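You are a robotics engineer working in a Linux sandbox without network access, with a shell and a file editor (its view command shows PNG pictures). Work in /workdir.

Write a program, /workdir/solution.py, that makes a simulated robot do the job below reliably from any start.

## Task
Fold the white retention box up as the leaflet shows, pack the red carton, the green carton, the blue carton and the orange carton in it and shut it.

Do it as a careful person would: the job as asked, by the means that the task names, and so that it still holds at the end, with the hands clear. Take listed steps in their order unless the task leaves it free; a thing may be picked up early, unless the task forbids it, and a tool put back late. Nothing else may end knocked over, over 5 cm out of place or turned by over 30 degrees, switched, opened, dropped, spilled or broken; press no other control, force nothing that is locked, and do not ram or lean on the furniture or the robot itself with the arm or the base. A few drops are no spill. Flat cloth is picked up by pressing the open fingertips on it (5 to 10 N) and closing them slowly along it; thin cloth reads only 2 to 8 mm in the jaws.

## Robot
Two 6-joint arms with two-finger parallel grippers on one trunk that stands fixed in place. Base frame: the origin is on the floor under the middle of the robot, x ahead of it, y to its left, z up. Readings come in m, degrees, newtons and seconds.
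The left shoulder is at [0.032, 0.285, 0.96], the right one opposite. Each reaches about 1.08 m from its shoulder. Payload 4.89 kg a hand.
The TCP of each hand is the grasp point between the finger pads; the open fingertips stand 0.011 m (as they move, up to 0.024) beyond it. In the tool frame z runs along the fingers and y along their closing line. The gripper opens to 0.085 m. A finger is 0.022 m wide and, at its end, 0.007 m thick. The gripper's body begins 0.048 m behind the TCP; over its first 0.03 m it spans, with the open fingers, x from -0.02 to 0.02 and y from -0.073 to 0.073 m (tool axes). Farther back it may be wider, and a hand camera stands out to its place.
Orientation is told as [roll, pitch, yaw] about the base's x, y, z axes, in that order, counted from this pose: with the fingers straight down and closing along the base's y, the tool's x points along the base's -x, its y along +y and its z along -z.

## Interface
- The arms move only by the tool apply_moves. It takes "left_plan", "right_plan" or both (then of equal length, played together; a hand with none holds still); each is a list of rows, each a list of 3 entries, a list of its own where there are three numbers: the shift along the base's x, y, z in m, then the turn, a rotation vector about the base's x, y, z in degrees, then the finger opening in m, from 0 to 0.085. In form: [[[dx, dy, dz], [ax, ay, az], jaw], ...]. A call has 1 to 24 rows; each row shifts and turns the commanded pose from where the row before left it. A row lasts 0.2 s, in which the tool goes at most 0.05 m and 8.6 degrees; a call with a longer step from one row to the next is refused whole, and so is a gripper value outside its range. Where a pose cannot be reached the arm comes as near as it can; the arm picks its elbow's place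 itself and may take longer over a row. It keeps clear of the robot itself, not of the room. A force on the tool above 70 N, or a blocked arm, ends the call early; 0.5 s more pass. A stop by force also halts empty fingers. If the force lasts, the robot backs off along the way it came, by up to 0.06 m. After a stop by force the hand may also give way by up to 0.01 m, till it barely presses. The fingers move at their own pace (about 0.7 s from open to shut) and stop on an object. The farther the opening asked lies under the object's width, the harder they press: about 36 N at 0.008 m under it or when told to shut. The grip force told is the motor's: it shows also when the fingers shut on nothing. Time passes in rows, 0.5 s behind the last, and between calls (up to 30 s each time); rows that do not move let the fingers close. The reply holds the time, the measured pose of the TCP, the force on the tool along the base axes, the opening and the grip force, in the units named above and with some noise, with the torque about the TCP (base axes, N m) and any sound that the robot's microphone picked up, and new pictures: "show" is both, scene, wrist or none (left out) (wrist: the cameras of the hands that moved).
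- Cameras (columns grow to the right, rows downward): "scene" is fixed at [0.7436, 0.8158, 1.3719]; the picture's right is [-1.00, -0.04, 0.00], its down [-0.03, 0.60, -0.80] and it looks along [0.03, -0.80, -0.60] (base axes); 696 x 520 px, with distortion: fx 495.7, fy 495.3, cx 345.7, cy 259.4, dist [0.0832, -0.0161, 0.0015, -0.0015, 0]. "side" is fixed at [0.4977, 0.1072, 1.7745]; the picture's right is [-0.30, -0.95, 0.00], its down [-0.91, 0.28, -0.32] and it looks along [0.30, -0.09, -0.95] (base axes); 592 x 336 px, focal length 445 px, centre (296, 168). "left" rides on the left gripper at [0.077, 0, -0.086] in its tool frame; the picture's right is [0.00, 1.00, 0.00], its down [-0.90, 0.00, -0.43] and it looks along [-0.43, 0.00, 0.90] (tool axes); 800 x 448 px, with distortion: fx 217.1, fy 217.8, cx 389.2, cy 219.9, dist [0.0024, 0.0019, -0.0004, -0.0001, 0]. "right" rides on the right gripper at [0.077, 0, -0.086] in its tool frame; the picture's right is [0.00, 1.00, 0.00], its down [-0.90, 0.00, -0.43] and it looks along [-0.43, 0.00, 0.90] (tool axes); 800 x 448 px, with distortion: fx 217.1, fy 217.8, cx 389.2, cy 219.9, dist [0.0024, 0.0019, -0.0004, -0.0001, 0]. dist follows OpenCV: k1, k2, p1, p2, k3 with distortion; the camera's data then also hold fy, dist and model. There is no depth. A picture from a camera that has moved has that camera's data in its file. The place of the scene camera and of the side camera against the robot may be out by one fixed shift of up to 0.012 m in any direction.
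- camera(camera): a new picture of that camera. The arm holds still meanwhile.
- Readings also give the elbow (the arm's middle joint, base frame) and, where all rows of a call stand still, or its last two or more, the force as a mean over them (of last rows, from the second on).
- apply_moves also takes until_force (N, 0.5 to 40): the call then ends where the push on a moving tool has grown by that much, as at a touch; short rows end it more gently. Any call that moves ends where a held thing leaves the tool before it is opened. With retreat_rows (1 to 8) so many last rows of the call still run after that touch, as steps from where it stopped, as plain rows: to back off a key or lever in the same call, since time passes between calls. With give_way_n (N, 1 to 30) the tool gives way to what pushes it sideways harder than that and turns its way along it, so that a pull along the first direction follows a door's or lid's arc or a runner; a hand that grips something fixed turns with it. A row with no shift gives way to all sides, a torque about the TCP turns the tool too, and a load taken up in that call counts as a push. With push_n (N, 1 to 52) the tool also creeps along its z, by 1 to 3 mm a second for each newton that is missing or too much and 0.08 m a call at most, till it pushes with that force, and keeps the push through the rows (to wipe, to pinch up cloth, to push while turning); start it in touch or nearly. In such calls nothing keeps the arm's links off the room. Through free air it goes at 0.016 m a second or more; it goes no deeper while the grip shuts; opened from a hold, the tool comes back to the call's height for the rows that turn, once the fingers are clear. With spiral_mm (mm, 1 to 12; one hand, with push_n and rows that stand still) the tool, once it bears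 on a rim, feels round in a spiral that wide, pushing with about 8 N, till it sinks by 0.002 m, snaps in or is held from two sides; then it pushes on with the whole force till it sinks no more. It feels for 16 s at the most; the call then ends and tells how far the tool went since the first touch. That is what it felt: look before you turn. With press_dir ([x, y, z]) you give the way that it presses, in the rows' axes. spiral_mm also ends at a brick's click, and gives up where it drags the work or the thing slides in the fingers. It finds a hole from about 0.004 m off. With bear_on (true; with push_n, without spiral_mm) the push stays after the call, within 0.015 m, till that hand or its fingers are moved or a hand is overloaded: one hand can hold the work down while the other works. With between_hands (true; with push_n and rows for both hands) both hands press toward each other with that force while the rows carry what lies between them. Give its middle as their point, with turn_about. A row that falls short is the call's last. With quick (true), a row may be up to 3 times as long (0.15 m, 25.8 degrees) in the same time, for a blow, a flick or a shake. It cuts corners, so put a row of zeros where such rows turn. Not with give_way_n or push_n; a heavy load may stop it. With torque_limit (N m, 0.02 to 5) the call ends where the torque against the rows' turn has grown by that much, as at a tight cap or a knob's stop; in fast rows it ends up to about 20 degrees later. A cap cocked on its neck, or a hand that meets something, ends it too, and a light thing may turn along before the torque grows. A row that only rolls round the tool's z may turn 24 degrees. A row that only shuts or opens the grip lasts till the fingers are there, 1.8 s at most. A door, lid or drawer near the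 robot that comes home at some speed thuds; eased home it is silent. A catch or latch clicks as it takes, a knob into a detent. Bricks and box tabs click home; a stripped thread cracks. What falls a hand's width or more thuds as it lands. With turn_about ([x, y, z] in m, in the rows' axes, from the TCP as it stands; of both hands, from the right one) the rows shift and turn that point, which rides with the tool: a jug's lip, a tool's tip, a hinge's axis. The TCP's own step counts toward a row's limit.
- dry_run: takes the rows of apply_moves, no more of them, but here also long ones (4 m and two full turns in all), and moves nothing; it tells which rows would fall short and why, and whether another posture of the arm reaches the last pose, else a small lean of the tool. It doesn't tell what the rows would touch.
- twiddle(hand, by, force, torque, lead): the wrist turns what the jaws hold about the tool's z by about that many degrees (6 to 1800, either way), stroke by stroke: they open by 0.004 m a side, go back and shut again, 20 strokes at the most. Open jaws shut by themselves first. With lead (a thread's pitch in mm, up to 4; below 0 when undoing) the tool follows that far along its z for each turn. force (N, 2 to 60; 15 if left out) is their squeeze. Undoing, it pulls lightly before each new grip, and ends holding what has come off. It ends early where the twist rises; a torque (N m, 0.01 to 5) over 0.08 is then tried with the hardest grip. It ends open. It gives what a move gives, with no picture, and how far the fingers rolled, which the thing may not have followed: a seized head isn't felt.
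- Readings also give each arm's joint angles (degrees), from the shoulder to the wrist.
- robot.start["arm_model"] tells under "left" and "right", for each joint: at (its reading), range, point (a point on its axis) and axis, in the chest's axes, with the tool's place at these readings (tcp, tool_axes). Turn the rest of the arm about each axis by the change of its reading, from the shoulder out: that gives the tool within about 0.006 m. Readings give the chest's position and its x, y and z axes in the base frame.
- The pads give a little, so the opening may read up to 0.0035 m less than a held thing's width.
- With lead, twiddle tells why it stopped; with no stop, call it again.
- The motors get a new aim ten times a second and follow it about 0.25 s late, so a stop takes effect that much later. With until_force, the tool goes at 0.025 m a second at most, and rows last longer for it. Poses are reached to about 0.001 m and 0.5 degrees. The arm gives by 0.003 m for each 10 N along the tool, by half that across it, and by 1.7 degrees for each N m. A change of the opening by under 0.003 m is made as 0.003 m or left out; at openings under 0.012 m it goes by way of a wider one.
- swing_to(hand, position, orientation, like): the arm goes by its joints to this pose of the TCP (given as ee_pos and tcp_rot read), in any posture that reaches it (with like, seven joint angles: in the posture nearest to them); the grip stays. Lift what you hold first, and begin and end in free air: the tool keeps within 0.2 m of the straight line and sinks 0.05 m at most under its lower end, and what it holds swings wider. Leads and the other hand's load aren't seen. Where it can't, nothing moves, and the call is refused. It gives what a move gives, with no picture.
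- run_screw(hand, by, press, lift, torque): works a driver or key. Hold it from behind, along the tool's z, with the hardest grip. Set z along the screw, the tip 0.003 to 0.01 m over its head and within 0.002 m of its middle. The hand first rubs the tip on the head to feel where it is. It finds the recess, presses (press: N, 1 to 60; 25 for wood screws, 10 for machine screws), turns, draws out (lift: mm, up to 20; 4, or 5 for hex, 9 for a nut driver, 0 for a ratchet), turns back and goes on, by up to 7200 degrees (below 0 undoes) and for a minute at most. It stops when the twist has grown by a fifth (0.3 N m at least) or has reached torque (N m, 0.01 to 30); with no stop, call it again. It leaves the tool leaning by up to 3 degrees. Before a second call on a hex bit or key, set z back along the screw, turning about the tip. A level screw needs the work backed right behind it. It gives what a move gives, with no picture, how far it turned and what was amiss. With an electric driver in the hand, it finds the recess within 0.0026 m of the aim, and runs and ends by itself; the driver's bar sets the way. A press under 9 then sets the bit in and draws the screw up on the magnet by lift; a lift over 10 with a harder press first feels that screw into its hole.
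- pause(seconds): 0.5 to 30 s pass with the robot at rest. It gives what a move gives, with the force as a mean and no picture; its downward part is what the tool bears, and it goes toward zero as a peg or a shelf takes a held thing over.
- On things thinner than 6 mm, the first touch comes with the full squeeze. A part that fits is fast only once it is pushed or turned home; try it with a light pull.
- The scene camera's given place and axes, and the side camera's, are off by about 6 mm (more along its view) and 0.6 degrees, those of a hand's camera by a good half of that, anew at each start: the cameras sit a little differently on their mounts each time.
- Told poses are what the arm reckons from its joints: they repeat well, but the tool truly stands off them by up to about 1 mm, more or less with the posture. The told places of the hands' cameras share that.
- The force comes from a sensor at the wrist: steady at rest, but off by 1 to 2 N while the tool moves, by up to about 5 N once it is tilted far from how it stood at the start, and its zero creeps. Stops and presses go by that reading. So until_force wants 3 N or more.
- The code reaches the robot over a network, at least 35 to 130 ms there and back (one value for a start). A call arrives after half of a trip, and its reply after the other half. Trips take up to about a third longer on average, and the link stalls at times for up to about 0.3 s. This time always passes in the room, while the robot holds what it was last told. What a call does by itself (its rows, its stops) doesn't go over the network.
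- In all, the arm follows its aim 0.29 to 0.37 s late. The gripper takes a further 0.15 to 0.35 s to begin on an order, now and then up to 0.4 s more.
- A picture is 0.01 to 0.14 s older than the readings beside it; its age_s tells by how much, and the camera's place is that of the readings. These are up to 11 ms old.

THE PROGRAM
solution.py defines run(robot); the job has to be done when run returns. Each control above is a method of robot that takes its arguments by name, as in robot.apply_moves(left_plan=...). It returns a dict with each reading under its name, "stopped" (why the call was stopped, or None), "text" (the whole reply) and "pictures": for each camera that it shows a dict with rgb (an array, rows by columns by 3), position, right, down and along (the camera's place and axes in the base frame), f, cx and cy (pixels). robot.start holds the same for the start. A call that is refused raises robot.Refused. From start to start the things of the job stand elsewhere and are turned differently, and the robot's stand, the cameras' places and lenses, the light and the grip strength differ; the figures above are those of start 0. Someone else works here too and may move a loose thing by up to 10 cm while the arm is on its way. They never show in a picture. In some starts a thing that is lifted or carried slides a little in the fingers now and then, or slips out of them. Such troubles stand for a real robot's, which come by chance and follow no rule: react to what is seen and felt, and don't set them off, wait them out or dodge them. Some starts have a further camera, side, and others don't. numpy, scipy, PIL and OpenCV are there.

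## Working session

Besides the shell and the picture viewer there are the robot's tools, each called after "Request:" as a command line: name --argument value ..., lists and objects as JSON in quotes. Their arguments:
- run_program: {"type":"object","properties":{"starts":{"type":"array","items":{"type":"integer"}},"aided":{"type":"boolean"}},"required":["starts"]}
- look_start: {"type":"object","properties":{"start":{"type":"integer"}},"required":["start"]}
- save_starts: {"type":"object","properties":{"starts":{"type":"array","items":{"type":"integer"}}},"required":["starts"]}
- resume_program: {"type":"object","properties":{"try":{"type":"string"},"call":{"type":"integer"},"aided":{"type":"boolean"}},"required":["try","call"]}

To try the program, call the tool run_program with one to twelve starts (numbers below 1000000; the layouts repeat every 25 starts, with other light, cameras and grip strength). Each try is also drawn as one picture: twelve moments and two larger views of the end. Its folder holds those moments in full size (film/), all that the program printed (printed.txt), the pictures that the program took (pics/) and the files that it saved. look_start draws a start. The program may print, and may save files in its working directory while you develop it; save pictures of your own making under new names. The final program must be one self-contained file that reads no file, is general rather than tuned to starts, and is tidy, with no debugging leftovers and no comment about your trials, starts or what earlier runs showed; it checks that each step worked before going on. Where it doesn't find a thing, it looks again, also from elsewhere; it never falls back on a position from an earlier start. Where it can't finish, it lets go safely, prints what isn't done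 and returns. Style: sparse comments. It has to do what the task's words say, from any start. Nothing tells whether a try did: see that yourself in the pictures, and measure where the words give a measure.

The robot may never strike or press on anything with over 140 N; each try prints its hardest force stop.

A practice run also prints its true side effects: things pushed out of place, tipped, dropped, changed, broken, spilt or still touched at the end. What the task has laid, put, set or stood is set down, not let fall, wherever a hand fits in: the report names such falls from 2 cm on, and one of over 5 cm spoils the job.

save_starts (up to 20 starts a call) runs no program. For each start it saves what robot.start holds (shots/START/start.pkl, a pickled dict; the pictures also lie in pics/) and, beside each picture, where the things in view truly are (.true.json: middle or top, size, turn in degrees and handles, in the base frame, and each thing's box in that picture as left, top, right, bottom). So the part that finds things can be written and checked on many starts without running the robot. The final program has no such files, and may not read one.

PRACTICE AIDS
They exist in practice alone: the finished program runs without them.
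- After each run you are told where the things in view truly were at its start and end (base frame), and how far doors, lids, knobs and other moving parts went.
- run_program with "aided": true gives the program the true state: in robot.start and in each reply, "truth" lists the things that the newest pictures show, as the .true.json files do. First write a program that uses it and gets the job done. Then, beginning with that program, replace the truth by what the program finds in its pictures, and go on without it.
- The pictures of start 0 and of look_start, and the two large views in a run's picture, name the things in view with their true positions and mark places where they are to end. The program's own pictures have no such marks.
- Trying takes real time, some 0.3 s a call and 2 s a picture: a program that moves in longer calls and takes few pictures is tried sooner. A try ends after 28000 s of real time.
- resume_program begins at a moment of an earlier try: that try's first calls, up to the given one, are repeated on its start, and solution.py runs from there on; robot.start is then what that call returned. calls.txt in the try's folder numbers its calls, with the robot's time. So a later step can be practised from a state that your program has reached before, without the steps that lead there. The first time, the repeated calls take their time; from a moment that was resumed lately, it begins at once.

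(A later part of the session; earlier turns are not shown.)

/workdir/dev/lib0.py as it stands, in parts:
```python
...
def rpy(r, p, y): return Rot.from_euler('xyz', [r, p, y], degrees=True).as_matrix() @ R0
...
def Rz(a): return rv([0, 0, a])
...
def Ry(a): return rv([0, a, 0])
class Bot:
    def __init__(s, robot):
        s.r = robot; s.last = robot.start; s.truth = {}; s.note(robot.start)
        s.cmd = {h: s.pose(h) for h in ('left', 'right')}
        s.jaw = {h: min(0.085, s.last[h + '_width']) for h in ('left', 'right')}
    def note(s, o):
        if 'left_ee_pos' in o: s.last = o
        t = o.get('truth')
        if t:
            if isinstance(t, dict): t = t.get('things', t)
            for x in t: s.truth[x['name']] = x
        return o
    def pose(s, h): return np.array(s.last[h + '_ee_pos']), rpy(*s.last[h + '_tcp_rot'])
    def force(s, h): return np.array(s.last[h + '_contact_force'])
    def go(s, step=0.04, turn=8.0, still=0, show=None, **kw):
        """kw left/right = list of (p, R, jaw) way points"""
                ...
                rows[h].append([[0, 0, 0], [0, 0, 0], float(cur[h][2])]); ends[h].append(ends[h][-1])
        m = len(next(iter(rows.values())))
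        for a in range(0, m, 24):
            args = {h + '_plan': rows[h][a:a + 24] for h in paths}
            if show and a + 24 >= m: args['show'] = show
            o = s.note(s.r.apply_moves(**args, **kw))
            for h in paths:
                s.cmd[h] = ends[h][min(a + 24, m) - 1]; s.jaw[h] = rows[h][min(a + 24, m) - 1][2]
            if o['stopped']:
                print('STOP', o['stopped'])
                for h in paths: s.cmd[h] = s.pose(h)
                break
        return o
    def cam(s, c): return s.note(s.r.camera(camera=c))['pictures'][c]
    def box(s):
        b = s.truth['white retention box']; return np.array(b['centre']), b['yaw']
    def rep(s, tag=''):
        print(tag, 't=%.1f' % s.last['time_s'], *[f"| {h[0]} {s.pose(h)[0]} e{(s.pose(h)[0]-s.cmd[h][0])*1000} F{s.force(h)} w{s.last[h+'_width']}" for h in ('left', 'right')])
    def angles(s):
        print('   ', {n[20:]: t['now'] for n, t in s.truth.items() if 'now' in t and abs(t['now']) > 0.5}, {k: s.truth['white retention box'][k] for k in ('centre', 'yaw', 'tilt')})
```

View /workdir/tmp/a.png

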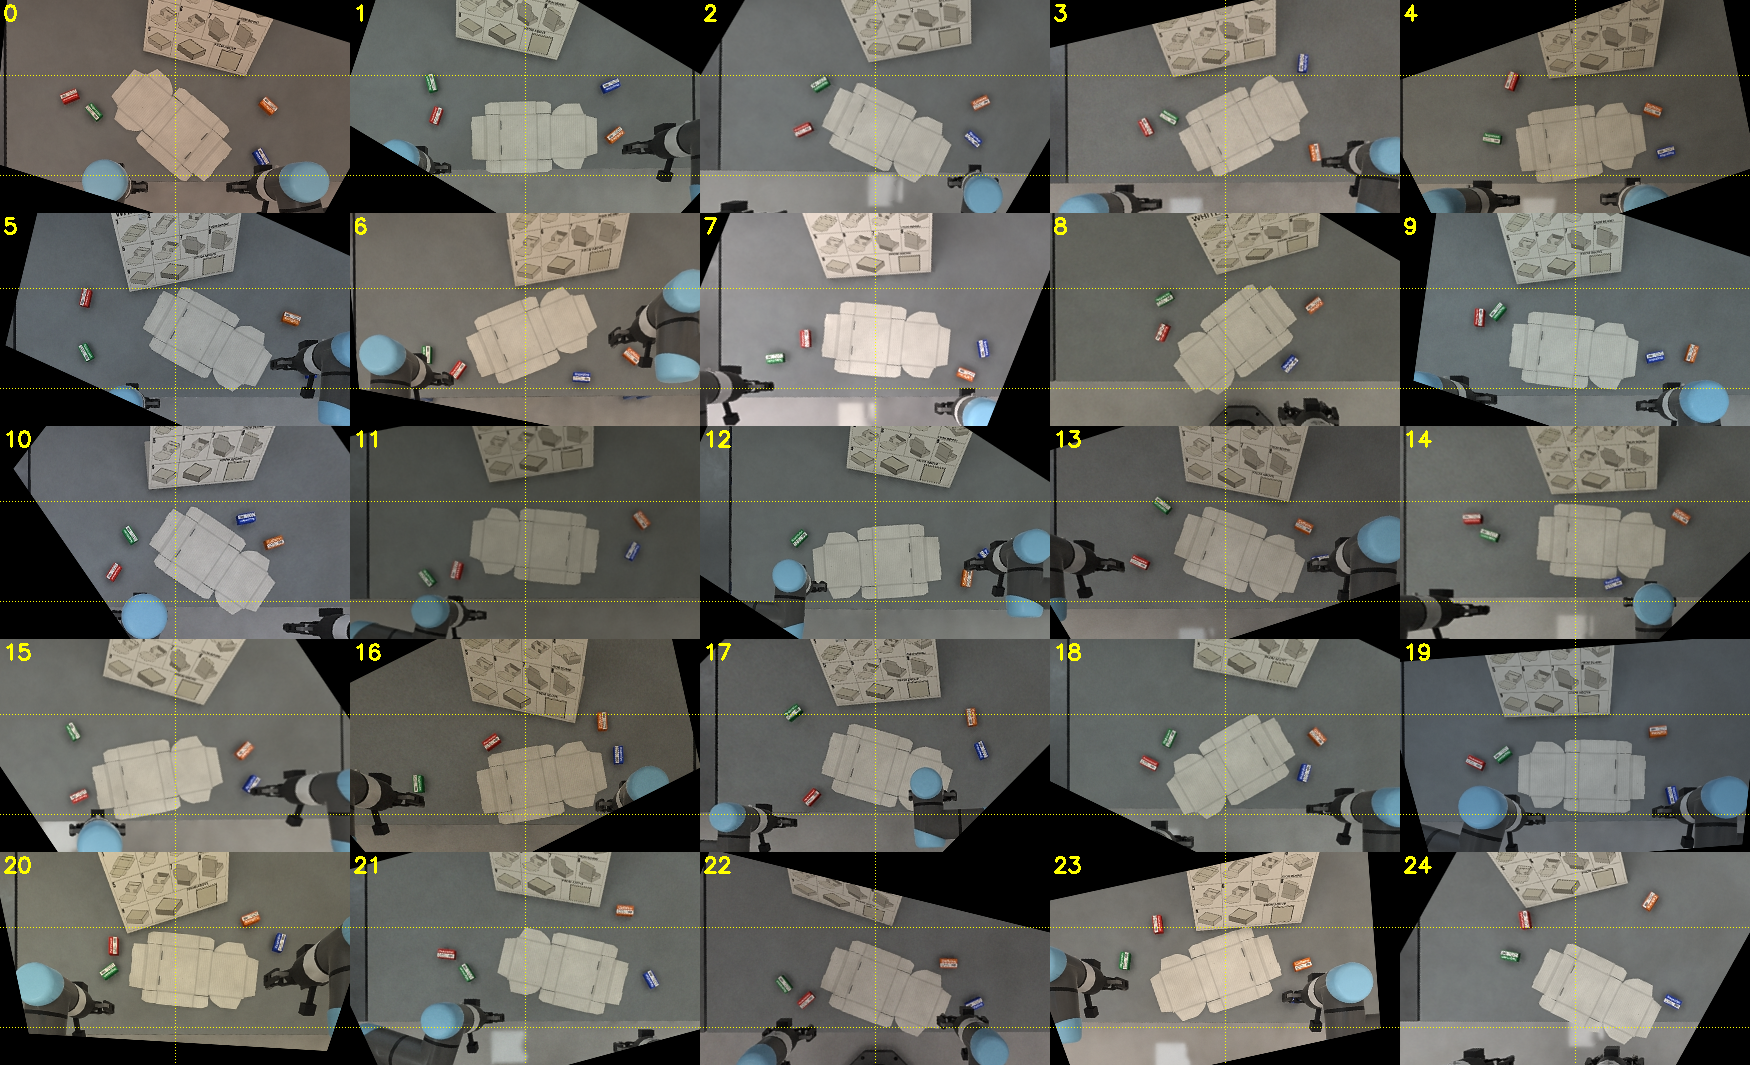

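```bash
cd /workdir/dev; python3 - <<'E'
s=open('lib0.py').read()
s=s.replace("class Bot:","""import builtins
_log = []
def print(*a):
    _log.append(' '.join(str(x) for x in a)); open('log.txt', 'w').write('\\n'.join(_log) + '\\n')
def ext(w): return 0.011 + 0.0572 * (np.sqrt(1 - ((w / 2 - 0.005) / 0.0572) ** 2) - 0.755)
class Bot:""")
s=s.replace("""            if o['stopped']:
                print('STOP', o['stopped'])""","""            bad = [k + ': ' + str(o[k]) for k in o if 'reach' in k or 'short' in k]
            odd = [k + ': ' + str(o[k]) for k in o if not (k in KNOWN or k.split('_')[0] in ('left', 'right') or 'allow' in k)]
            if odd: print('  note', odd)
            if o['stopped'] or bad:
                print('STOP', o['stopped'])""")
s=s.replace("R0 = ","KNOWN = ('stopped', 'text', 'time_s', 'chest position', 'chest axes', 'pictures', 'truth')\nR0 = ",1)
open('lib0.py','w').write(s)
E
cat > e2.py <<'E'
def run(robot):
    b = Bot(robot)
    c, yaw = b.box(); B = Rz(yaw); c[2] = 0.74
    def W(x, y, z, R, j): 
        R = B @ R; return (c + B @ np.array([x, y, z]) - R[:, 2] * ext(j), R, j)
    b.go(right=[([0.55,-0.45,1.05], rpy(0,0,0), 0.0)], left=[([0.8, 0.2, 1.0], rpy(0,-30,0), 0.085)])
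    for x, y, z in ((1.02, 0.16, 0.98), (1.02, 0.02, 0.98), (0.95, 0.02, 0.88), (0.95, 0.16, 0.88)):
        b.go(left=[([x, y, z], rpy(0,-40,0), 0.085)], show='wrist'); b.rep()
    b.go(left=[([0.8, 0.2, 1.0], rpy(0,-30,0), 0.085)])
    Rh = rpy(30, -15, 0); Rp = rpy(-0, 0, 0)
    b.go(left=[W(-0.155, 0.03, 0.05, Rp, 0.0)], right=[W(0.05, -0.05, 0.1, Rh, 0.0)]); b.rep()
    b.go(right=[W(0.05, -0.05, 0.015, Rh, 0.0)])
    b.go(right=[W(0.05, -0.05, -0.01, Rh, 0.0)], until_force=8); b.rep('hold')
    b.go(left=[W(-0.162, 0.03, 0.01, Rp, 0.0)])
    b.go(left=[W(-0.162, 0.03, -0.01, Rp, 0.0)], until_force=3); b.rep('table')
    b.go(left=[W(-0.162, 0.03, 0.0008, Rp, 0.0)], still=2); b.rep('up')
    b.go(left=[W(-0.150, 0.03, 0.0008, Rp, 0.0)], until_force=4, step=0.001, show='wrist'); b.rep('edge'); b.angles()
    p = B.T @ (b.pose('left')[0] - c); r = -p[0] - 0.011 - 0.0914; print('r', r)
    def arc(a, r=r, dz=0): return W(-0.0914 - 0.011 - r * np.cos(np.radians(a)), 0.03, 0.0008 + r * np.sin(np.radians(a)) + dz, Rp, 0.0)
    for a in (5, 10, 20, 30, 45):
        b.go(left=[arc(a)], step=0.002, still=2, show='wrist'); b.rep(a); b.angles()
    for x in (-0.12, -0.11, -0.103):
        b.go(left=[W(x, 0.03, 0.035, Rp, 0.0)], step=0.004, still=2); b.rep(x); b.angles()
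    b.cam('side'); b.angles()
    b.go(left=[W(-0.16, 0.03, 0.035, Rp, 0.0)], step=0.01, still=2, show='wrist'); b.rep('released'); b.angles()
    b.note(robot.pause(seconds=10)); b.angles()
E
cat lib0.py e2.py > ../solution.py
```

```text
(no output)
```

Request:
run_program --starts '[19]' --aided true

```text
start 19: the program ran to its end; ended at 54 s after 24 calls; force stops 0; side effects: ret box is still touched; picture: runs/004_start19/film.png
truly, at the start (base frame, m): white retention box middle [0.749, -0.095, 0.741], turned -2.0 degrees; red carton middle [0.802, 0.389, 0.75], turned -116.0 degrees; white retention box inside top [0.749, -0.093, 0.743], turned -2.0 degrees; green carton middle [0.833, 0.281, 0.75], turned 128.0 degrees; blue carton middle [0.67, -0.389, 0.75], turned -167.0 degrees; orange carton middle [0.922, -0.333, 0.75], turned 96.0 degrees; white retention box left front ear middle [0.628, -0.194, 0.741], turned to -0.0 degrees (shut 90.0, open 0.0); white retention box left lid wing middle [0.648, 0.113, 0.741], turned to 0.0 degrees (shut 90.0, open 0.0); white retention box left back ear middle [0.634, 0.011, 0.741], turned to 0.0 degrees (shut 90.0, open 0.0); white retention box inner wall middle [0.744, -0.257, 0.741], turned to -0.0 degrees (shut 90.0, open 0.0); white retention box wall top middle [0.745, -0.228, 0.741], turned to -0.0 degrees (shut 90.0, open 0.0); white retention box front wall middle [0.746, -0.198, 0.741], turned to -0.0 degrees (shut 90.0, open 0.0); white retention box left side middle [0.631, -0.091, 0.741], turned to -0.0 degrees (shut 90.0, open 0.0); white retention box lid middle [0.755, 0.106, 0.741], turned to 0.0 degrees (shut 90.0, open 0.0); white retention box lid flap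 middle [0.758, 0.2, 0.741], turned to 0.0 degrees (shut 90.0, open 0.0); white retention box back wall middle [0.752, 0.008, 0.741], turned to -0.0 degrees (shut 90.0, open 0.0)
truly, at the end (base frame, m): white retention box middle [0.755, -0.095, 0.741], turned -2.0 degrees; red carton middle [0.802, 0.389, 0.75], turned -116.0 degrees; white retention box inside top [0.755, -0.093, 0.743], turned -2.0 degrees; green carton middle [0.833, 0.281, 0.75], turned 128.0 degrees; blue carton middle [0.67, -0.389, 0.75], turned -167.0 degrees; orange carton middle [0.922, -0.333, 0.75], turned 96.0 degrees; white retention box front wall middle [0.751, -0.198, 0.742], turned to 0.0 degrees (shut 90.0, open 0.0); white retention box left side middle [0.637, -0.09, 0.742], turned to 0.1 degrees (shut 90.0, open 0.0); white retention box wall top middle [0.75, -0.228, 0.742], turned to -0.0 degrees (shut 90.0, open 0.0); white retention box right front ear middle [0.869, -0.202, 0.742], turned to 0.0 degrees (shut 90.0, open 0.0); white retention box left back ear middle [0.641, 0.012, 0.742], turned to 0.0 degrees (shut 90.0, open 0.0); white retention box right side middle [0.873, -0.1, 0.742], turned to 0.0 degrees (shut 90.0, open 0.0); white retention box inner wall middle [0.749, -0.257, 0.742], turned to -0.0 degrees (shut 90.0, open 0.0); white retention box left front ear middle [0.633, -0.193, 0.742], turned to 0.0 degrees (shut 90.0, open 0.0); white retention box back wall middle [0.759, 0.008, 0.741], turned to 0.0 degrees (shut 90.0, open 0.0); white retention box right back ear middle [0.877, 0.003, 0.742], turned to 0.0 degrees (shut 90.0, open 0.0)
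truly, parts that move: white retention box left front ear turns from 90 (shut) to 0 (open) degrees: -0 at the start, -0 to -0 on the way, 0 at the end; white retention box left lid wing turns from 90 (shut) to 0 (open) degrees: 0 at the start, 0 to 0 on the way, -0 at the end; white retention box left back ear turns from 90 (shut) to 0 (open) degrees: 0 at the start, 0 to 0 on the way, 0 at the end; white retention box inner wall turns from 90 (shut) to 0 (open) degrees: -0 at the start, -0 to -0 on the way, -0 at the end; white retention box wall top turns from 90 (shut) to 0 (open) degrees: -0 at the start, -0 to -0 on the way, -0 at the end; white retention box front wall turns from 90 (shut) to 0 (open) degrees: -0 at the start, -0 to -0 on the way, 0 at the end; white retention box left side turns from 90 (shut) to 0 (open) degrees: -0 at the start, -0 to 0.1 on the way, 0.1 at the end; white retention box lid turns from 90 (shut) to 0 (open) degrees: 0 at the start, 0 to 0 on the way, 0 at the end
```

```bash
cd /workdir; d=$(ls -d runs/* | tail -1); ls $d; cat $d/log.txt | cut -c1-260
```

```text
calls.txt
film
film.png
log.txt
pics
printed.txt
solution.py
 t=4.4 | l [1.0197 0.16   0.9803] e[-0.3  0.   0.3] F[1.2 1.8 0.5] w0.0853 | r [ 0.5501 -0.4504  1.0501] e[ 0.1 -0.4  0.1] F[ 0.2 -0.2 -0.4] w0.0
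  note ['left hand out of reach, approached as far as the arm can: row 4 (row 4: joint 3 at its end (1 is at the shoulder); short by 0.011 m and 0.0 degrees)']
STOP None
 t=6.0 | l [1.019  0.0306 0.9798] e[0. 0. 0.] F[1.3 0.6 0.5] w0.0853 | r [ 0.55   -0.4506  1.0501] e[ 0.  -0.6  0.1] F[0.  0.  0.1] w0.0
 t=7.6 | l [0.9502 0.0203 0.8803] e[0.2 0.3 0.3] F[0.5 1.  1.7] w0.0853 | r [ 0.55   -0.4504  1.0501] e[ 0.  -0.4  0.1] F[-0.2 -0.2 -0.1] w0.0
 t=9.2 | l [0.9498 0.1601 0.8798] e[-0.2  0.1 -0.2] F[0.5 0.5 0.9] w0.0853 | r [ 0.55   -0.4502  1.0502] e[ 0.  -0.2  0.2] F[-0.3 -0.1 -0.2] w0.0
 t=14.2 | l [ 0.5955 -0.0601  0.8149] e[ 0.3586 -0.4911  0.105 ] F[-0.3  1.3  0. ] w0.0 | r [ 0.79   -0.1587  0.8605] e[-1.2376  0.2105 -0.2415] F[ 1.2 -0.4  0.1] w0.0
  note ["stopped in row 1 (right hand): the force on the tool changed by as much as was asked; the commanded pose now lies on the row's line, as far along as the tool got"]
STOP stopped in row 1 (right hand): the force on the tool changed by as much as was asked; the commanded pose now lies on the row's line, as far along as the tool got
hold t=17.1 | l [ 0.5958 -0.06    0.8151] e[ 0.6586 -0.3911  0.305 ] F[-0.2  1.   0.2] w0.0 | r [ 0.791  -0.1587  0.7674] e[0. 0. 0.] F[1.  0.1 2.3] w0.0
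  note ["stopped in row 1 (left hand): the force on the tool changed by as much as was asked; the commanded pose now lies on the row's line, as far along as the tool got"]
STOP stopped in row 1 (left hand): the force on the tool changed by as much as was asked; the commanded pose now lies on the row's line, as far along as the tool got
table t=19.9 | l [ 0.5884 -0.0598  0.7639] e[0. 0. 0.] F[0.  0.8 0.5] w0.0 | r [ 0.7909 -0.1588  0.7676] e[-0.1 -0.1  0.2] F[1.5 0.1 1.5] w0.0
up t=21.3 | l [ 0.5885 -0.0598  0.7654] e[ 0.3543 -0.4354 -0.195 ] F[-0.3  0.2 -0.8] w0.0 | r [ 0.7909 -0.1588  0.7677] e[-0.1 -0.1  0.3] F[ 0.9 -0.2  1.1] w0.0
edge t=24.4 | l [ 0.6009 -0.0594  0.766 ] e[0.7616 0.3834 0.405 ] F[-0.6  0.   0.1] w0.0 | r [ 0.791  -0.1588  0.7677] e[ 0.  -0.1  0.3] F[ 1.5 -0.3  0.9] w0.0
    {} {'centre': [0.755, -0.095, 0.741], 'yaw': -2.0, 'tilt': 0}
r 0.04685220356413712
5 t=26.3 | l [ 0.6008 -0.0597  0.7698] e[-0.2639  0.1157  0.1215] F[-0.6  0.4 -0.1] w0.0 | r [ 0.791  -0.1588  0.7678] e[ 0.  -0.1  0.4] F[ 1.3 -0.4  1. ] w0.0
    {} {'centre': [0.755, -0.095, 0.741], 'yaw': -2.0, 'tilt': 0}
10 t=28.1 | l [ 0.6021 -0.0599  0.7737] e[ 0.5029 -0.0657 -0.0308] F[-0.7  0.6 -0.7] w0.0 | r [ 0.791  -0.1588  0.7678] e[ 0.  -0.1  0.4] F[ 1.3 -0.3  1. ] w0.0
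    {} {'centre': [0.755, -0.095, 0.741], 'yaw': -2.0, 'tilt': 0}
20 t=30.3 | l [ 0.6041 -0.0597  0.7821] e[0.3905 0.2081 0.4806] F[-0.6  0.4 -1. ] w0.0 | r [ 0.791  -0.1588  0.7678] e[ 0.  -0.1  0.4] F[ 1.4 -0.3  1. ] w0.0
    {} {'centre': [0.755, -0.095, 0.741], 'yaw': -2.0, 'tilt': 0}
30 t=32.5 | l [ 0.6078 -0.0597  0.7893] e[0.6411 0.3285 0.2788] F[ 0.  0. -1.] w0.0 | r [ 0.791  -0.1588  0.7678] e[ 0.  -0.1  0.4] F[ 1.1 -0.2  1. ] w0.0
    {} {'centre': [0.755, -0.095, 0.741], 'yaw': -2.0, 'tilt': 0}
45 t=35.1 | l [ 0.615  -0.06    0.7993] e[0.4    0.2884 0.5754] F[-0.8  0.4 -0.5] w0.0 | r [ 0.791  -0.1588  0.7678] e[ 0.  -0.1  0.4] F[ 1.2 -0.4  1.1] w0.0
    {} {'centre': [0.755, -0.095, 0.741], 'yaw': -2.0, 'tilt': 0}
-0.12 t=37.1 | l [ 0.6307 -0.0602  0.7999] e[0.5799 0.6303 0.105 ] F[-0.1  0.3 -0.5] w0.0 | r [ 0.791  -0.1588  0.7678] e[ 0.  -0.1  0.4] F[ 1.3 -0.2  0.9] w0.0
    {} {'centre': [0.755, -0.095, 0.741], 'yaw': -2.0, 'tilt': 0}
-0.11 t=39.0 | l [ 0.6408 -0.0604  0.8002] e[0.686  0.7793 0.405 ] F[-0.5 -0.1 -0.7] w0.0 | r [ 0.791  -0.1588  0.7678] e[ 0.  -0.1  0.4] F[ 1.5 -0.3  0.8] w0.0
    {} {'centre': [0.755, -0.095, 0.741], 'yaw': -2.0, 'tilt': 0}
-0.103 t=40.6 | l [ 0.6471 -0.0607  0.8005] e[-0.0097  0.7236  0.705 ] F[-0.7  0.6 -0.3] w0.0 | r [ 0.791  -0.1588  0.7678] e[ 0.  -0.1  0.4] F[ 1.4 -0.3  0.6] w0.0
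    {} {'centre': [0.755, -0.095, 0.741], 'yaw': -2.0, 'tilt': 0}
    {} {'centre': [0.755, -0.095, 0.741], 'yaw': -2.0, 'tilt': 0}
released t=43.1 | l [ 0.591  -0.0583  0.8003] e[0.8555 1.1344 0.505 ] F[-0.3  1.  -0.1] w0.0 | r [ 0.791  -0.1588  0.7677] e[ 0.  -0.1  0.3] F[ 1.2 -0.3  1. ] w0.0
    {} {'centre': [0.755, -0.095, 0.741], 'yaw': -2.0, 'tilt': 0}
    {} {'centre': [0.755, -0.095, 0.741], 'yaw': -2.0, 'tilt': 0}
```

```bash
cd /workdir; d=$(ls -d runs/* | tail -1); ls $d/pics | grep png | tr '\n' ' '; python3 - <<'E'
from PIL import Image
import glob
d=sorted(glob.glob('/workdir/runs/*'))[-1]
f=sorted(glob.glob(d+'/pics/*_left.png'))[1:5]
W=Image.new('RGB',(1600,2*300))
for i,x in enumerate(f): W.paste(Image.open(x).crop((0,0,800,300)).rotate(180),((i%2)*800,(i//2)*300))
W.save('tmp/a.png')
E
```

```text
000_left.png 000_right.png 000_scene.png 000_side.png 002_left.png 003_left.png 005_left.png 006_left.png 016_left.png 018_left.png 019_left.png 020_left.png 022_left.png 023_left.png 028_side.png 029_left.png 
```

View /workdir/tmp/a.png

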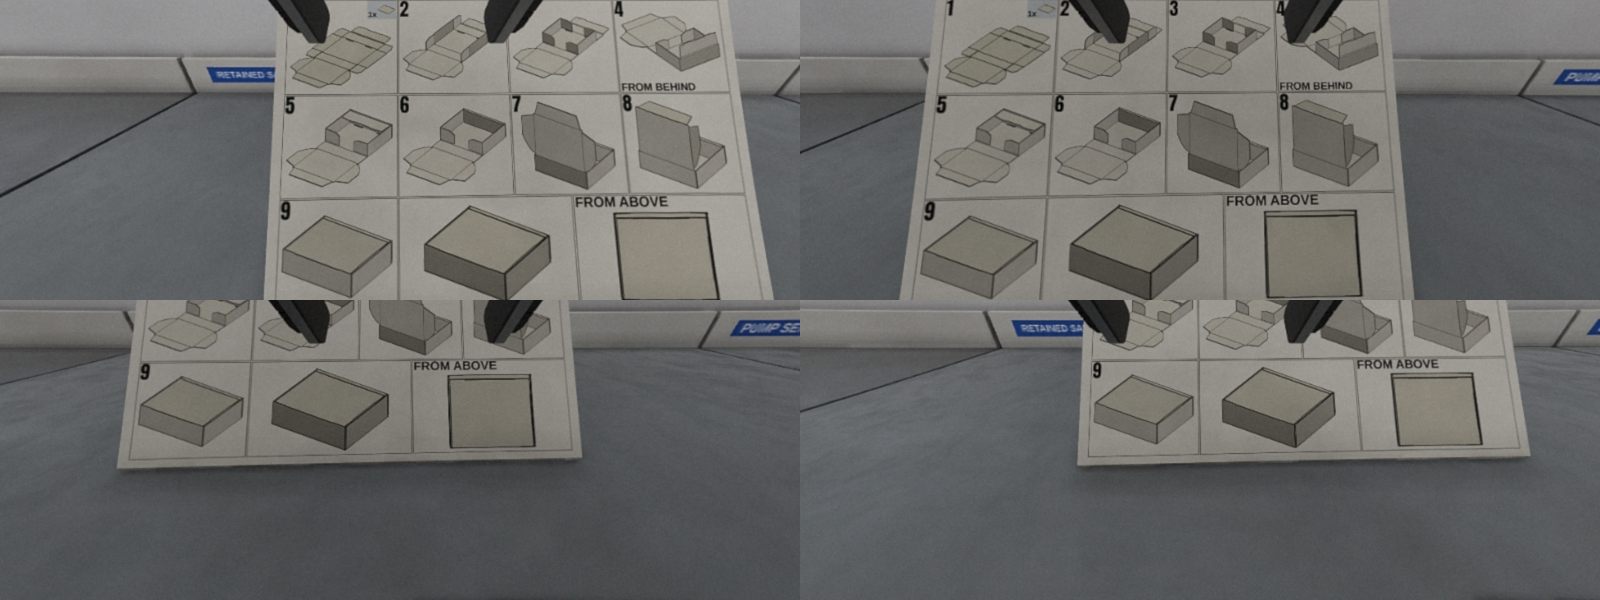

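```bash
cd /workdir; python3 - <<'E'
from PIL import Image
Image.open('runs/004_start19/pics/003_left.png').crop((0,0,800,330)).rotate(180).crop((120,0,620,330)).resize((1750,1155),Image.BICUBIC).save('tmp/a.png')
E
```

```text
(no output)
```

View /workdir/tmp/a.png

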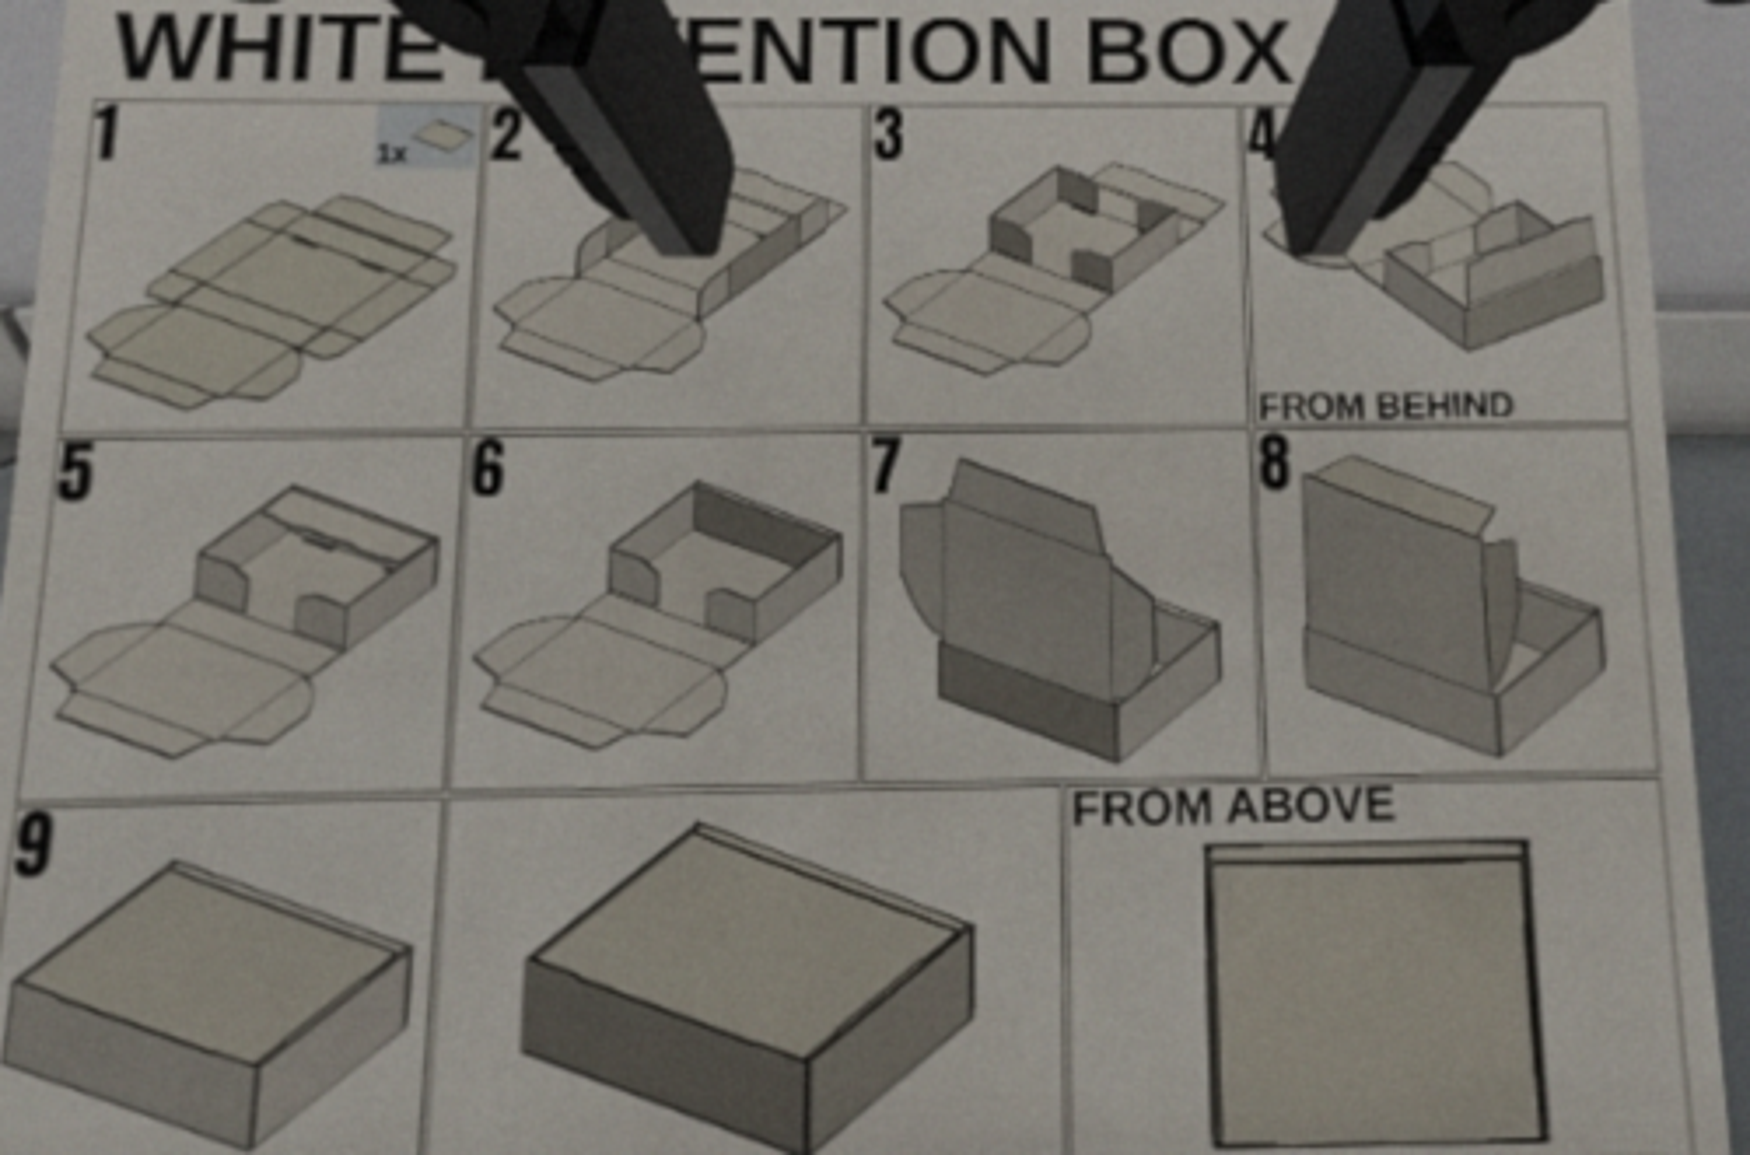

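```bash
cd /workdir/dev; python3 - <<'E'
s=open('lib0.py').read()
s=s.replace("or 'allow' in k)]","or 'allow' in k or k.startswith('stopped in'))]").replace("print('STOP', o['stopped'])","print('STOP', str(o['stopped'])[:75], bad)")
s=s.replace("""{s.pose(h)[0]} e{(s.pose(h)[0]-s.cmd[h][0])*1000} F{s.force(h)} w{s.last[h+'_width']}" for h in ('left', 'right')])""","""{s.pose(h)[0]} e{np.round((s.pose(h)[0]-s.cmd[h][0])*1000,1)} F{s.force(h)}" for h in ('left', 'right')], s.ang())""")
s+='''    def ang(s):
        sh = lambda n: ''.join(w[0] for w in n[20:].split()).upper()
        t = s.truth.get('white retention box')
        return ' '.join('%s=%.1f' % (sh(n), t['now']) for n, t in s.truth.items() if 'now' in t and abs(t['now']) > 0.5) + (' box %s %s %s' % (t['centre'], t['yaw'], t['tilt']) if t else '')
'''
open('lib0.py','w').write(s)
E
cat > e3.py <<'E'
def run(robot):
    b = Bot(robot)
    c, yaw = b.box(); B = Rz(yaw); c[2] = 0.74
    def W(x, y, z, R, j): 
        R = B @ R; return (c + B @ np.array([x, y, z]) - R[:, 2] * ext(j), R, j)
    Rh = rpy(35, -15, 0); Rp = rpy(-0, 0, 0)
    b.go(left=[W(-0.155, 0.03, 0.05, Rp, 0.0)], right=[W(0.05, -0.05, 0.1, Rh, 0.0)]); b.rep()
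    b.go(right=[W(0.05, -0.05, 0.015, Rh, 0.0)])
    b.go(right=[W(0.05, -0.05, -0.01, Rh, 0.0)], until_force=5); b.rep('hold')
    b.go(right=[(b.pose('right')[0] - [0, 0, 0.004], None, None)], still=3); b.rep('hold')
    b.go(left=[W(-0.162, 0.03, 0.01, Rp, 0.0)])
    b.go(left=[W(-0.162, 0.03, -0.01, Rp, 0.0)], until_force=3); b.rep('table')
    p = b.pose('left')[0]; z0 = p[2] - 0.74 - ext(0) + 0.0007
    b.go(left=[W(-0.162, 0.03, z0, Rp, 0.0)], still=2); b.rep('up')
    b.go(left=[W(-0.150, 0.03, z0, Rp, 0.0)], until_force=4, step=0.001, show='wrist'); b.rep('edge')
    p = B.T @ (b.pose('left')[0] - c); r = -p[0] - 0.011 - 0.0914; print('r', r); r -= 0.001
    def arc(a, r=r, dz=0): return W(-0.0914 - 0.011 - r * np.cos(np.radians(a)), 0.03, z0 + r * np.sin(np.radians(a)) + dz, Rp, 0.0)
    for a in (0, 5, 10, 20, 30, 45):
        b.go(left=[arc(a)], step=0.002, still=2); b.rep(a)
    b.cam('left'); b.rep()
    b.go(left=[W(-0.16, 0.03, 0.025, Rp, 0.0)], step=0.01, still=2); b.rep('released')
    b.go(left=[W(-0.16, 0.03, 0.001, Rp, 0.0), W(-0.15, 0.03, 0.001, Rp, 0.0), arc(20), arc(45)], step=0.01, still=2); b.rep('again')
    for x in (-0.12, -0.11, -0.103):
        b.go(left=[W(x, 0.03, 0.035, Rp, 0.0)], step=0.004, still=2); b.rep(x)
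    b.go(left=[W(-0.16, 0.03, 0.035, Rp, 0.0)], step=0.01, still=2, show='wrist'); b.rep('released')
    b.note(robot.pause(seconds=10)); b.rep('pause')
    for x, z in ((-0.085, 0.035), (-0.07, 0.028), (-0.062, 0.018), (-0.06, 0.01)):
        b.go(left=[W(-0.14, 0.03, 0.03, Rp, 0.0), W(-0.103, 0.03, 0.035, Rp, 0.0), W(-0.085, 0.03, 0.035, Rp, 0.0), W(x, 0.03, z, Rp, 0.0)], step=0.006, still=3); b.rep((x, z))
        b.go(left=[W(-0.085, 0.03, 0.035, Rp, 0.0), W(-0.16, 0.03, 0.035, Rp, 0.0)], step=0.01, still=2); b.rep('released')
        b.note(robot.pause(seconds=10)); b.rep('pause')
    b.cam('left'); b.rep()
    b.note(robot.pause(seconds=30)); b.rep('pause')
    b.note(robot.pause(seconds=30)); b.rep('pause')
E
cat lib0.py e3.py > ../solution.py
cat > /workdir/last <<'E'
#!/bin/bash
d=$(ls -dt /workdir/runs/* | head -1); echo $d; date; cut -c1-${1:-230} $d/log.txt
E
chmod +x /workdir/last
```

```text
(no output)
```

Request:
run_program --starts '[19]' --aided true

```text
start 19: the program ran to its end; ended at 187 s after 37 calls; force stops 0; side effects: ret box is still touched; picture: runs/005_start19/film.png
truly, at the start (base frame, m): white retention box middle [0.749, -0.095, 0.741], turned -2.0 degrees; red carton middle [0.802, 0.389, 0.75], turned -116.0 degrees; white retention box inside top [0.749, -0.093, 0.743], turned -2.0 degrees; green carton middle [0.833, 0.281, 0.75], turned 128.0 degrees; blue carton middle [0.67, -0.389, 0.75], turned -167.0 degrees; orange carton middle [0.922, -0.333, 0.75], turned 96.0 degrees; white retention box left front ear middle [0.628, -0.194, 0.741], turned to -0.0 degrees (shut 90.0, open 0.0); white retention box left lid wing middle [0.648, 0.113, 0.741], turned to 0.0 degrees (shut 90.0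, open 0.0); white retention box left back ear middle [0.634, 0.011, 0.741], turned to 0.0 degrees (shut 90.0, open 0.0); white retention box inner wall middle [0.744, -0.257, 0.741], turned to -0.0 degrees (shut 90.0, open 0.0); white retention box wall top middle [0.745, -0.228, 0.741], turned to -0.0 degrees (shut 90.0, open 0.0); white retention box front wall middle [0.746, -0.198, 0.741], turned to -0.0 degrees (shut 90.0, open 0.0); white retention box left side middle [0.631, -0.091, 0.741], turned to -0.0 degrees (shut 90.0, open 0.0); white retention box lid middle [0.755, 0.106, 0.741], turned to 0.0 degrees (shut 90.0, open 0.0); white retention box lid flap middle [0.758, 0.2, 0.741], turned to 0.0 degrees (shut 90.0, open 0.0); white retention box back wall middle [0.752, 0.008, 0.741], turned to -0.0 degrees (shut 90.0, open 0.0)
truly, at the end (base frame, m): white retention box middle [0.753, -0.095, 0.741], turned -2.0 degrees; red carton middle [0.802, 0.389, 0.75], turned -116.0 degrees; white retention box inside top [0.753, -0.093, 0.743], turned -2.0 degrees; green carton middle [0.833, 0.281, 0.75], turned 128.0 degrees; blue carton middle [0.67, -0.389, 0.75], turned -167.0 degrees; orange carton middle [0.922, -0.333, 0.75], turned 96.0 degrees; white retention box front wall middle [0.749, -0.198, 0.741], turned to 0.0 degrees (shut 90.0, open 0.0); white retention box left side middle [0.635, -0.09, 0.741], turned to 0.0 degrees (shut 90.0, open 0.0); white retention box wall top middle [0.748, -0.228, 0.741], turned to -0.0 degrees (shut 90.0, open 0.0); white retention box right front ear middle [0.867, -0.202, 0.741], turned to 0.0 degrees (shut 90.0, open 0.0); white retention box right side middle [0.871, -0.1, 0.741], turned to 0.0 degrees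 (shut 90.0, open 0.0); white retention box left back ear middle [0.639, 0.012, 0.741], turned to 0.0 degrees (shut 90.0, open 0.0); white retention box inner wall middle [0.746, -0.258, 0.741], turned to 0.0 degrees (shut 90.0, open 0.0); white retention box left front ear middle [0.631, -0.193, 0.741], turned to 0.0 degrees (shut 90.0, open 0.0); white retention box back wall middle [0.757, 0.008, 0.741], turned to 0.0 degrees (shut 90.0, open 0.0); white retention box right back ear middle [0.875, 0.003, 0.741], turned to 0.0 degrees (shut 90.0, open 0.0)
truly, parts that move: white retention box left front ear turns from 90 (shut) to 0 (open) degrees: -0 at the start, -0 to -0 on the way, 0 at the end; white retention box left lid wing turns from 90 (shut) to 0 (open) degrees: 0 at the start, 0 to 0 on the way, 0 at the end; white retention box left back ear turns from 90 (shut) to 0 (open) degrees: 0 at the start, 0 to 0 on the way, 0 at the end; white retention box inner wall turns from 90 (shut) to 0 (open) degrees: -0 at the start, -0 to -0 on the way, 0 at the end; white retention box wall top turns from 90 (shut) to 0 (open) degrees: -0 at the start, -0 to -0 on the way, -0 at the end; white retention box front wall turns from 90 (shut) to 0 (open) degrees: -0 at the start, -0 to -0 on the way, 0 at the end; white retention box left side turns from 90 (shut) to 0 (open) degrees: -0 at the start, -0 to -0 on the way, 0 at the end; white retention box lid turns from 90 (shut) to 0 (open) degrees: 0 at the start, 0 to 0 on the way, 0 at the end
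```

```bash
/workdir/last
```

```text
/workdir/runs/005_start19
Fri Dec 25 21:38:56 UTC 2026
 t=2.6 | l [ 0.5945 -0.0597  0.8136] e[-0.6 -0.1 -1.2] F[-0.1  0.2  0.4] | r [ 0.791  -0.1613  0.8596] e[-0.5 -0.6 -0. ] F[1.4 0.2 0. ]  box [0.749, -0.095, 0.741] -2.0 0
STOP stopped in row 1 (right hand): the force on the tool changed by as much as  []
hold t=5.4 | l [ 0.5946 -0.0595  0.814 ] e[-0.5  0.1 -0.8] F[-0.2  0.4  0.3] | r [ 0.7914 -0.1607  0.7669] e[0. 0. 0.] F[1.3 0.4 1.8]  box [0.749, -0.095, 0.741] -2.0 0
hold t=7.0 | l [ 0.5944 -0.0595  0.8141] e[-0.7  0.1 -0.7] F[-0.4  0.4  0.5] | r [ 0.7917 -0.1609  0.7656] e[ 0.3 -0.2  2.7] F[0.  0.2 7.3]  box [0.749, -0.095, 0.741] -2.0 0
STOP stopped in row 1 (left hand): the force on the tool changed by as much as w []
table t=9.7 | l [ 0.5876 -0.0595  0.7639] e[0. 0. 0.] F[-0.2  0.6  1.3] | r [ 0.7915 -0.1609  0.7668] e[ 0.1 -0.2  3.9] F[1.1 0.4 3. ]  box [0.749, -0.095, 0.741] -2.0 0
up t=11.1 | l [ 0.5883 -0.059   0.7641] e[ 0.2  0.4 -0.5] F[-0.1  0.5  0.7] | r [ 0.7915 -0.1609  0.7668] e[ 0.1 -0.2  3.9] F[ 1.4 -0.2  2.7]  box [0.749, -0.095, 0.741] -2.0 0
STOP stopped in row 12 (left hand): the force on the tool changed by as much as  []
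edge t=14.2 | l [ 0.5979 -0.0588  0.7645] e[0. 0. 0.] F[-0.3  0.8 -0.4] | r [ 0.7917 -0.1613  0.7671] e[ 0.3 -0.6  4.2] F[ 1.8 -0.1  1.5]  box [0.753, -0.095, 0.741] -2.0 0
r 0.04987131574321589
0 t=15.6 | l [ 0.5982 -0.0597  0.7645] e[-0.7  0.  -0.1] F[-0.2  1.1 -0.2] | r [ 0.7917 -0.1613  0.7672] e[ 0.3 -0.6  4.3] F[ 1.4 -0.1  1. ]  box [0.753, -0.095, 0.741] -2.0 0
5 t=17.4 | l [ 0.5987 -0.0601  0.7686] e[-0.4 -0.4 -0.3] F[-0.8  0.2  0. ] | r [ 0.7917 -0.1613  0.7672] e[ 0.3 -0.6  4.3] F[ 1.3 -0.2  0.8]  box [0.753, -0.095, 0.741] -2.0 0
10 t=19.2 | l [ 0.5993 -0.0598  0.7727] e[-0.3 -0.  -0.4] F[ 0.4  0.2 -0.4] | r [ 0.7917 -0.1613  0.7672] e[ 0.3 -0.6  4.3] F[ 1.4 -0.3  1. ]  box [0.753, -0.095, 0.741] -2.0 0
20 t=21.3 | l [ 0.6012 -0.0605  0.7809] e[-0.6 -0.7 -0.4] F[-0.8  0.  -0.2] | r [ 0.7917 -0.1613  0.7672] e[ 0.3 -0.6  4.3] F[ 1.2 -0.2  1.1]  box [0.753, -0.095, 0.741] -2.0 0
30 t=23.5 | l [ 0.6046 -0.0596  0.7886] e[-0.8  0.4 -0.4] F[-0.3  0.8 -0.7] | r [ 0.7917 -0.1613  0.7672] e[ 0.3 -0.6  4.3] F[1.3 0.2 1. ]  box [0.753, -0.095, 0.741] -2.0 0
45 t=26.1 | l [ 0.6123 -0.0603  0.7982] e[-0.9 -0.1 -1. ] F[-0.9  0.5 -0.4] | r [ 0.7917 -0.1613  0.7672] e[ 0.3 -0.6  4.3] F[ 1.4 -0.2  0.9]  box [0.753, -0.095, 0.741] -2.0 0
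 t=26.1 | l [ 0.6123 -0.0603  0.7982] e[-0.9 -0.1 -1. ] F[-0.9  0.5 -0.4] | r [ 0.7917 -0.1613  0.7672] e[ 0.3 -0.6  4.3] F[ 1.4 -0.2  0.9]  box [0.753, -0.095, 0.741] -2.0 0
released t=28.0 | l [ 0.5892 -0.0593  0.7887] e[-0.9  0.1 -1.1] F[0.1 1.4 0. ] | r [ 0.7917 -0.1614  0.7672] e[ 0.3 -0.7  4.3] F[ 1.3 -0.3  0.7]  box [0.753, -0.095, 0.741] -2.0 0
again t=31.0 | l [ 0.6124 -0.0594  0.7984] e[-0.8  0.8 -0.8] F[-0.6 -0.4 -1. ] | r [ 0.7917 -0.1614  0.7672] e[ 0.3 -0.7  4.3] F[ 1.3 -0.3  0.9]  box [0.753, -0.095, 0.741] -2.0 0
-0.12 t=33.2 | l [ 0.6295 -0.0603  0.799 ] e[-0.6  0.5 -0.8] F[-0.8  0.5 -1. ] | r [ 0.7917 -0.1614  0.7672] e[ 0.3 -0.7  4.3] F[ 1.4 -0.1  0.9]  box [0.753, -0.095, 0.741] -2.0 0
-0.11 t=35.0 | l [ 0.6391 -0.0604  0.7991] e[-1.   0.8 -0.7] F[-0.7  0.5  0.3] | r [ 0.7917 -0.1614  0.7673] e[ 0.3 -0.7  4.4] F[ 1.6 -0.2  1.1]  box [0.753, -0.095, 0.741] -2.0 0
-0.103 t=36.6 | l [ 0.6464 -0.0602  0.7992] e[-0.7  1.2 -0.6] F[-0.1  1.1 -0.9] | r [ 0.7917 -0.1614  0.7672] e[ 0.3 -0.7  4.3] F[1.4 0.  0.9]  box [0.753, -0.095, 0.741] -2.0 0
released t=39.0 | l [ 0.5895 -0.0592  0.7987] e[-0.6  0.2 -1.1] F[ 0.4  0.2 -0.8] | r [ 0.7917 -0.1614  0.7672] e[ 0.3 -0.7  4.3] F[ 1.4 -0.4  0.9]  box [0.753, -0.095, 0.741] -2.0 0
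pause t=49.5 | l [ 0.5895 -0.0592  0.7987] e[-0.6  0.2 -1.1] F[ 0.1  0.1 -0.7] | r [ 0.7917 -0.1614  0.7673] e[ 0.3 -0.7  4.4] F[ 1.1 -0.2  0.9]  box [0.753, -0.095, 0.741] -2.0 0
(-0.085, 0.035) t=53.9 | l [ 0.6643 -0.062   0.7985] e[-0.8  0.1 -1.3] F[-0.7  0.3  0. ] | r [ 0.7917 -0.1613  0.7672] e[ 0.3 -0.6  4.3] F[ 1.3 -0.1  1. ]  box [0.753, -0.095, 0.741] -2.0 0
released t=56.9 | l [ 0.5893 -0.0592  0.7985] e[-0.8  0.2 -1.3] F[-0.2  0.2 -0.4] | r [ 0.7917 -0.1614  0.7673] e[ 0.3 -0.7  4.4] F[ 1.6 -0.2  0.9]  box [0.753, -0.095, 0.741] -2.0 0
pause t=67.5 | l [ 0.5893 -0.0592  0.7984] e[-0.8  0.2 -1.4] F[-0.2  0.1 -0.6] | r [ 0.7917 -0.1614  0.7672] e[ 0.3 -0.7  4.3] F[ 1.5 -0.1  1. ]  box [0.753, -0.095, 0.741] -2.0 0
(-0.07, 0.028) t=72.3 | l [ 0.6794 -0.063   0.7914] e[-0.7 -0.4 -1.4] F[-0.3  0.5 -0.3] | r [ 0.7916 -0.1613  0.7673] e[ 0.2 -0.6  4.4] F[1.4 0.2 1.1]  box [0.753, -0.095, 0.741] -2.0 0
released t=75.5 | l [ 0.5889 -0.0596  0.7983] e[-1.2 -0.2 -1.5] F[ 0.8  0.5 -0.1] | r [ 0.7917 -0.1614  0.7673] e[ 0.3 -0.7  4.4] F[ 1.5 -0.1  1. ]  box [0.753, -0.095, 0.741] -2.0 0
pause t=86.2 | l [ 0.5889 -0.0596  0.7982] e[-1.2 -0.2 -1.6] F[0.6 0.3 0. ] | r [ 0.7917 -0.1614  0.7673] e[ 0.3 -0.7  4.4] F[ 1.6 -0.1  1. ]  box [0.753, -0.095, 0.741] -2.0 0
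(-0.062, 0.018) t=91.3 | l [ 0.6869 -0.0637  0.7815] e[-1.2 -0.8 -1.3] F[-0.5  0.5 -0.2] | r [ 0.7917 -0.1613  0.7673] e[ 0.3 -0.6  4.4] F[ 1.3 -0.2  1.2]  box [0.753, -0.095, 0.741] -2.0 0
released t=94.8 | l [ 0.589  -0.0602  0.798 ] e[-1.1 -0.8 -1.8] F[ 0.3  0.  -0.4] | r [ 0.7917 -0.1614  0.7672] e[ 0.3 -0.7  4.3] F[ 1.6 -0.3  1. ]  box [0.753, -0.095, 0.741] -2.0 0
pause t=105.5 | l [ 0.5891 -0.0602  0.798 ] e[-1.  -0.8 -1.8] F[ 0.2 -0.2 -0.4] | r [ 0.7917 -0.1614  0.7672] e[ 0.3 -0.7  4.3] F[ 1.5 -0.1  1.1]  box [0.753, -0.095, 0.741] -2.0 0
(-0.06, 0.01) t=110.8 | l [ 0.689  -0.0631  0.7725] e[-1.1 -0.2 -2.3] F[-0.7  0.9 -0.4] | r [ 0.7917 -0.1613  0.7672] e[ 0.3 -0.6  4.3] F[1.4 0.  0.9]  box [0.753, -0.095, 0.741] -2.0 0
released t=114.5 | l [ 0.5893 -0.0604  0.7978] e[-0.8 -1.  -2. ] F[-0.4  0.1 -0.6] | r [ 0.7917 -0.1614  0.7672] e[ 0.3 -0.7  4.3] F[ 1.4 -0.2  1.1]  box [0.753, -0.095, 0.741] -2.0 0
pause t=125.2 | l [ 0.5893 -0.0604  0.7977] e[-0.8 -1.  -2.1] F[-0.5  0.  -0.5] | r [ 0.7917 -0.1614  0.7673] e[ 0.3 -0.7  4.4] F[ 1.5 -0.3  0.9]  box [0.753, -0.095, 0.741] -2.0 0
 t=125.2 | l [ 0.5893 -0.0604  0.7977] e[-0.8 -1.  -2.1] F[-0.5  0.  -0.5] | r [ 0.7917 -0.1614  0.7673] e[ 0.3 -0.7  4.4] F[ 1.5 -0.3  0.9]  box [0.753, -0.095, 0.741] -2.0 0
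pause t=155.9 | l [ 0.5894 -0.0604  0.7977] e[-0.7 -1.  -2.1] F[-0.4 -0.1 -0.6] | r [ 0.7917 -0.1614  0.7672] e[ 0.3 -0.7  4.3] F[1.5 0.1 1.1]  box [0.753, -0.095, 0.741] -2.0 0
pause t=186.5 | l [ 0.5894 -0.0604  0.7977] e[-0.7 -1.  -2.1] F[-0.2  0.  -0.4] | r [ 0.7917 -0.1614  0.7673] e[ 0.3 -0.7  4.4] F[ 1.2 -0.1  0.9]  box [0.753, -0.095, 0.741] -2.0 0
```

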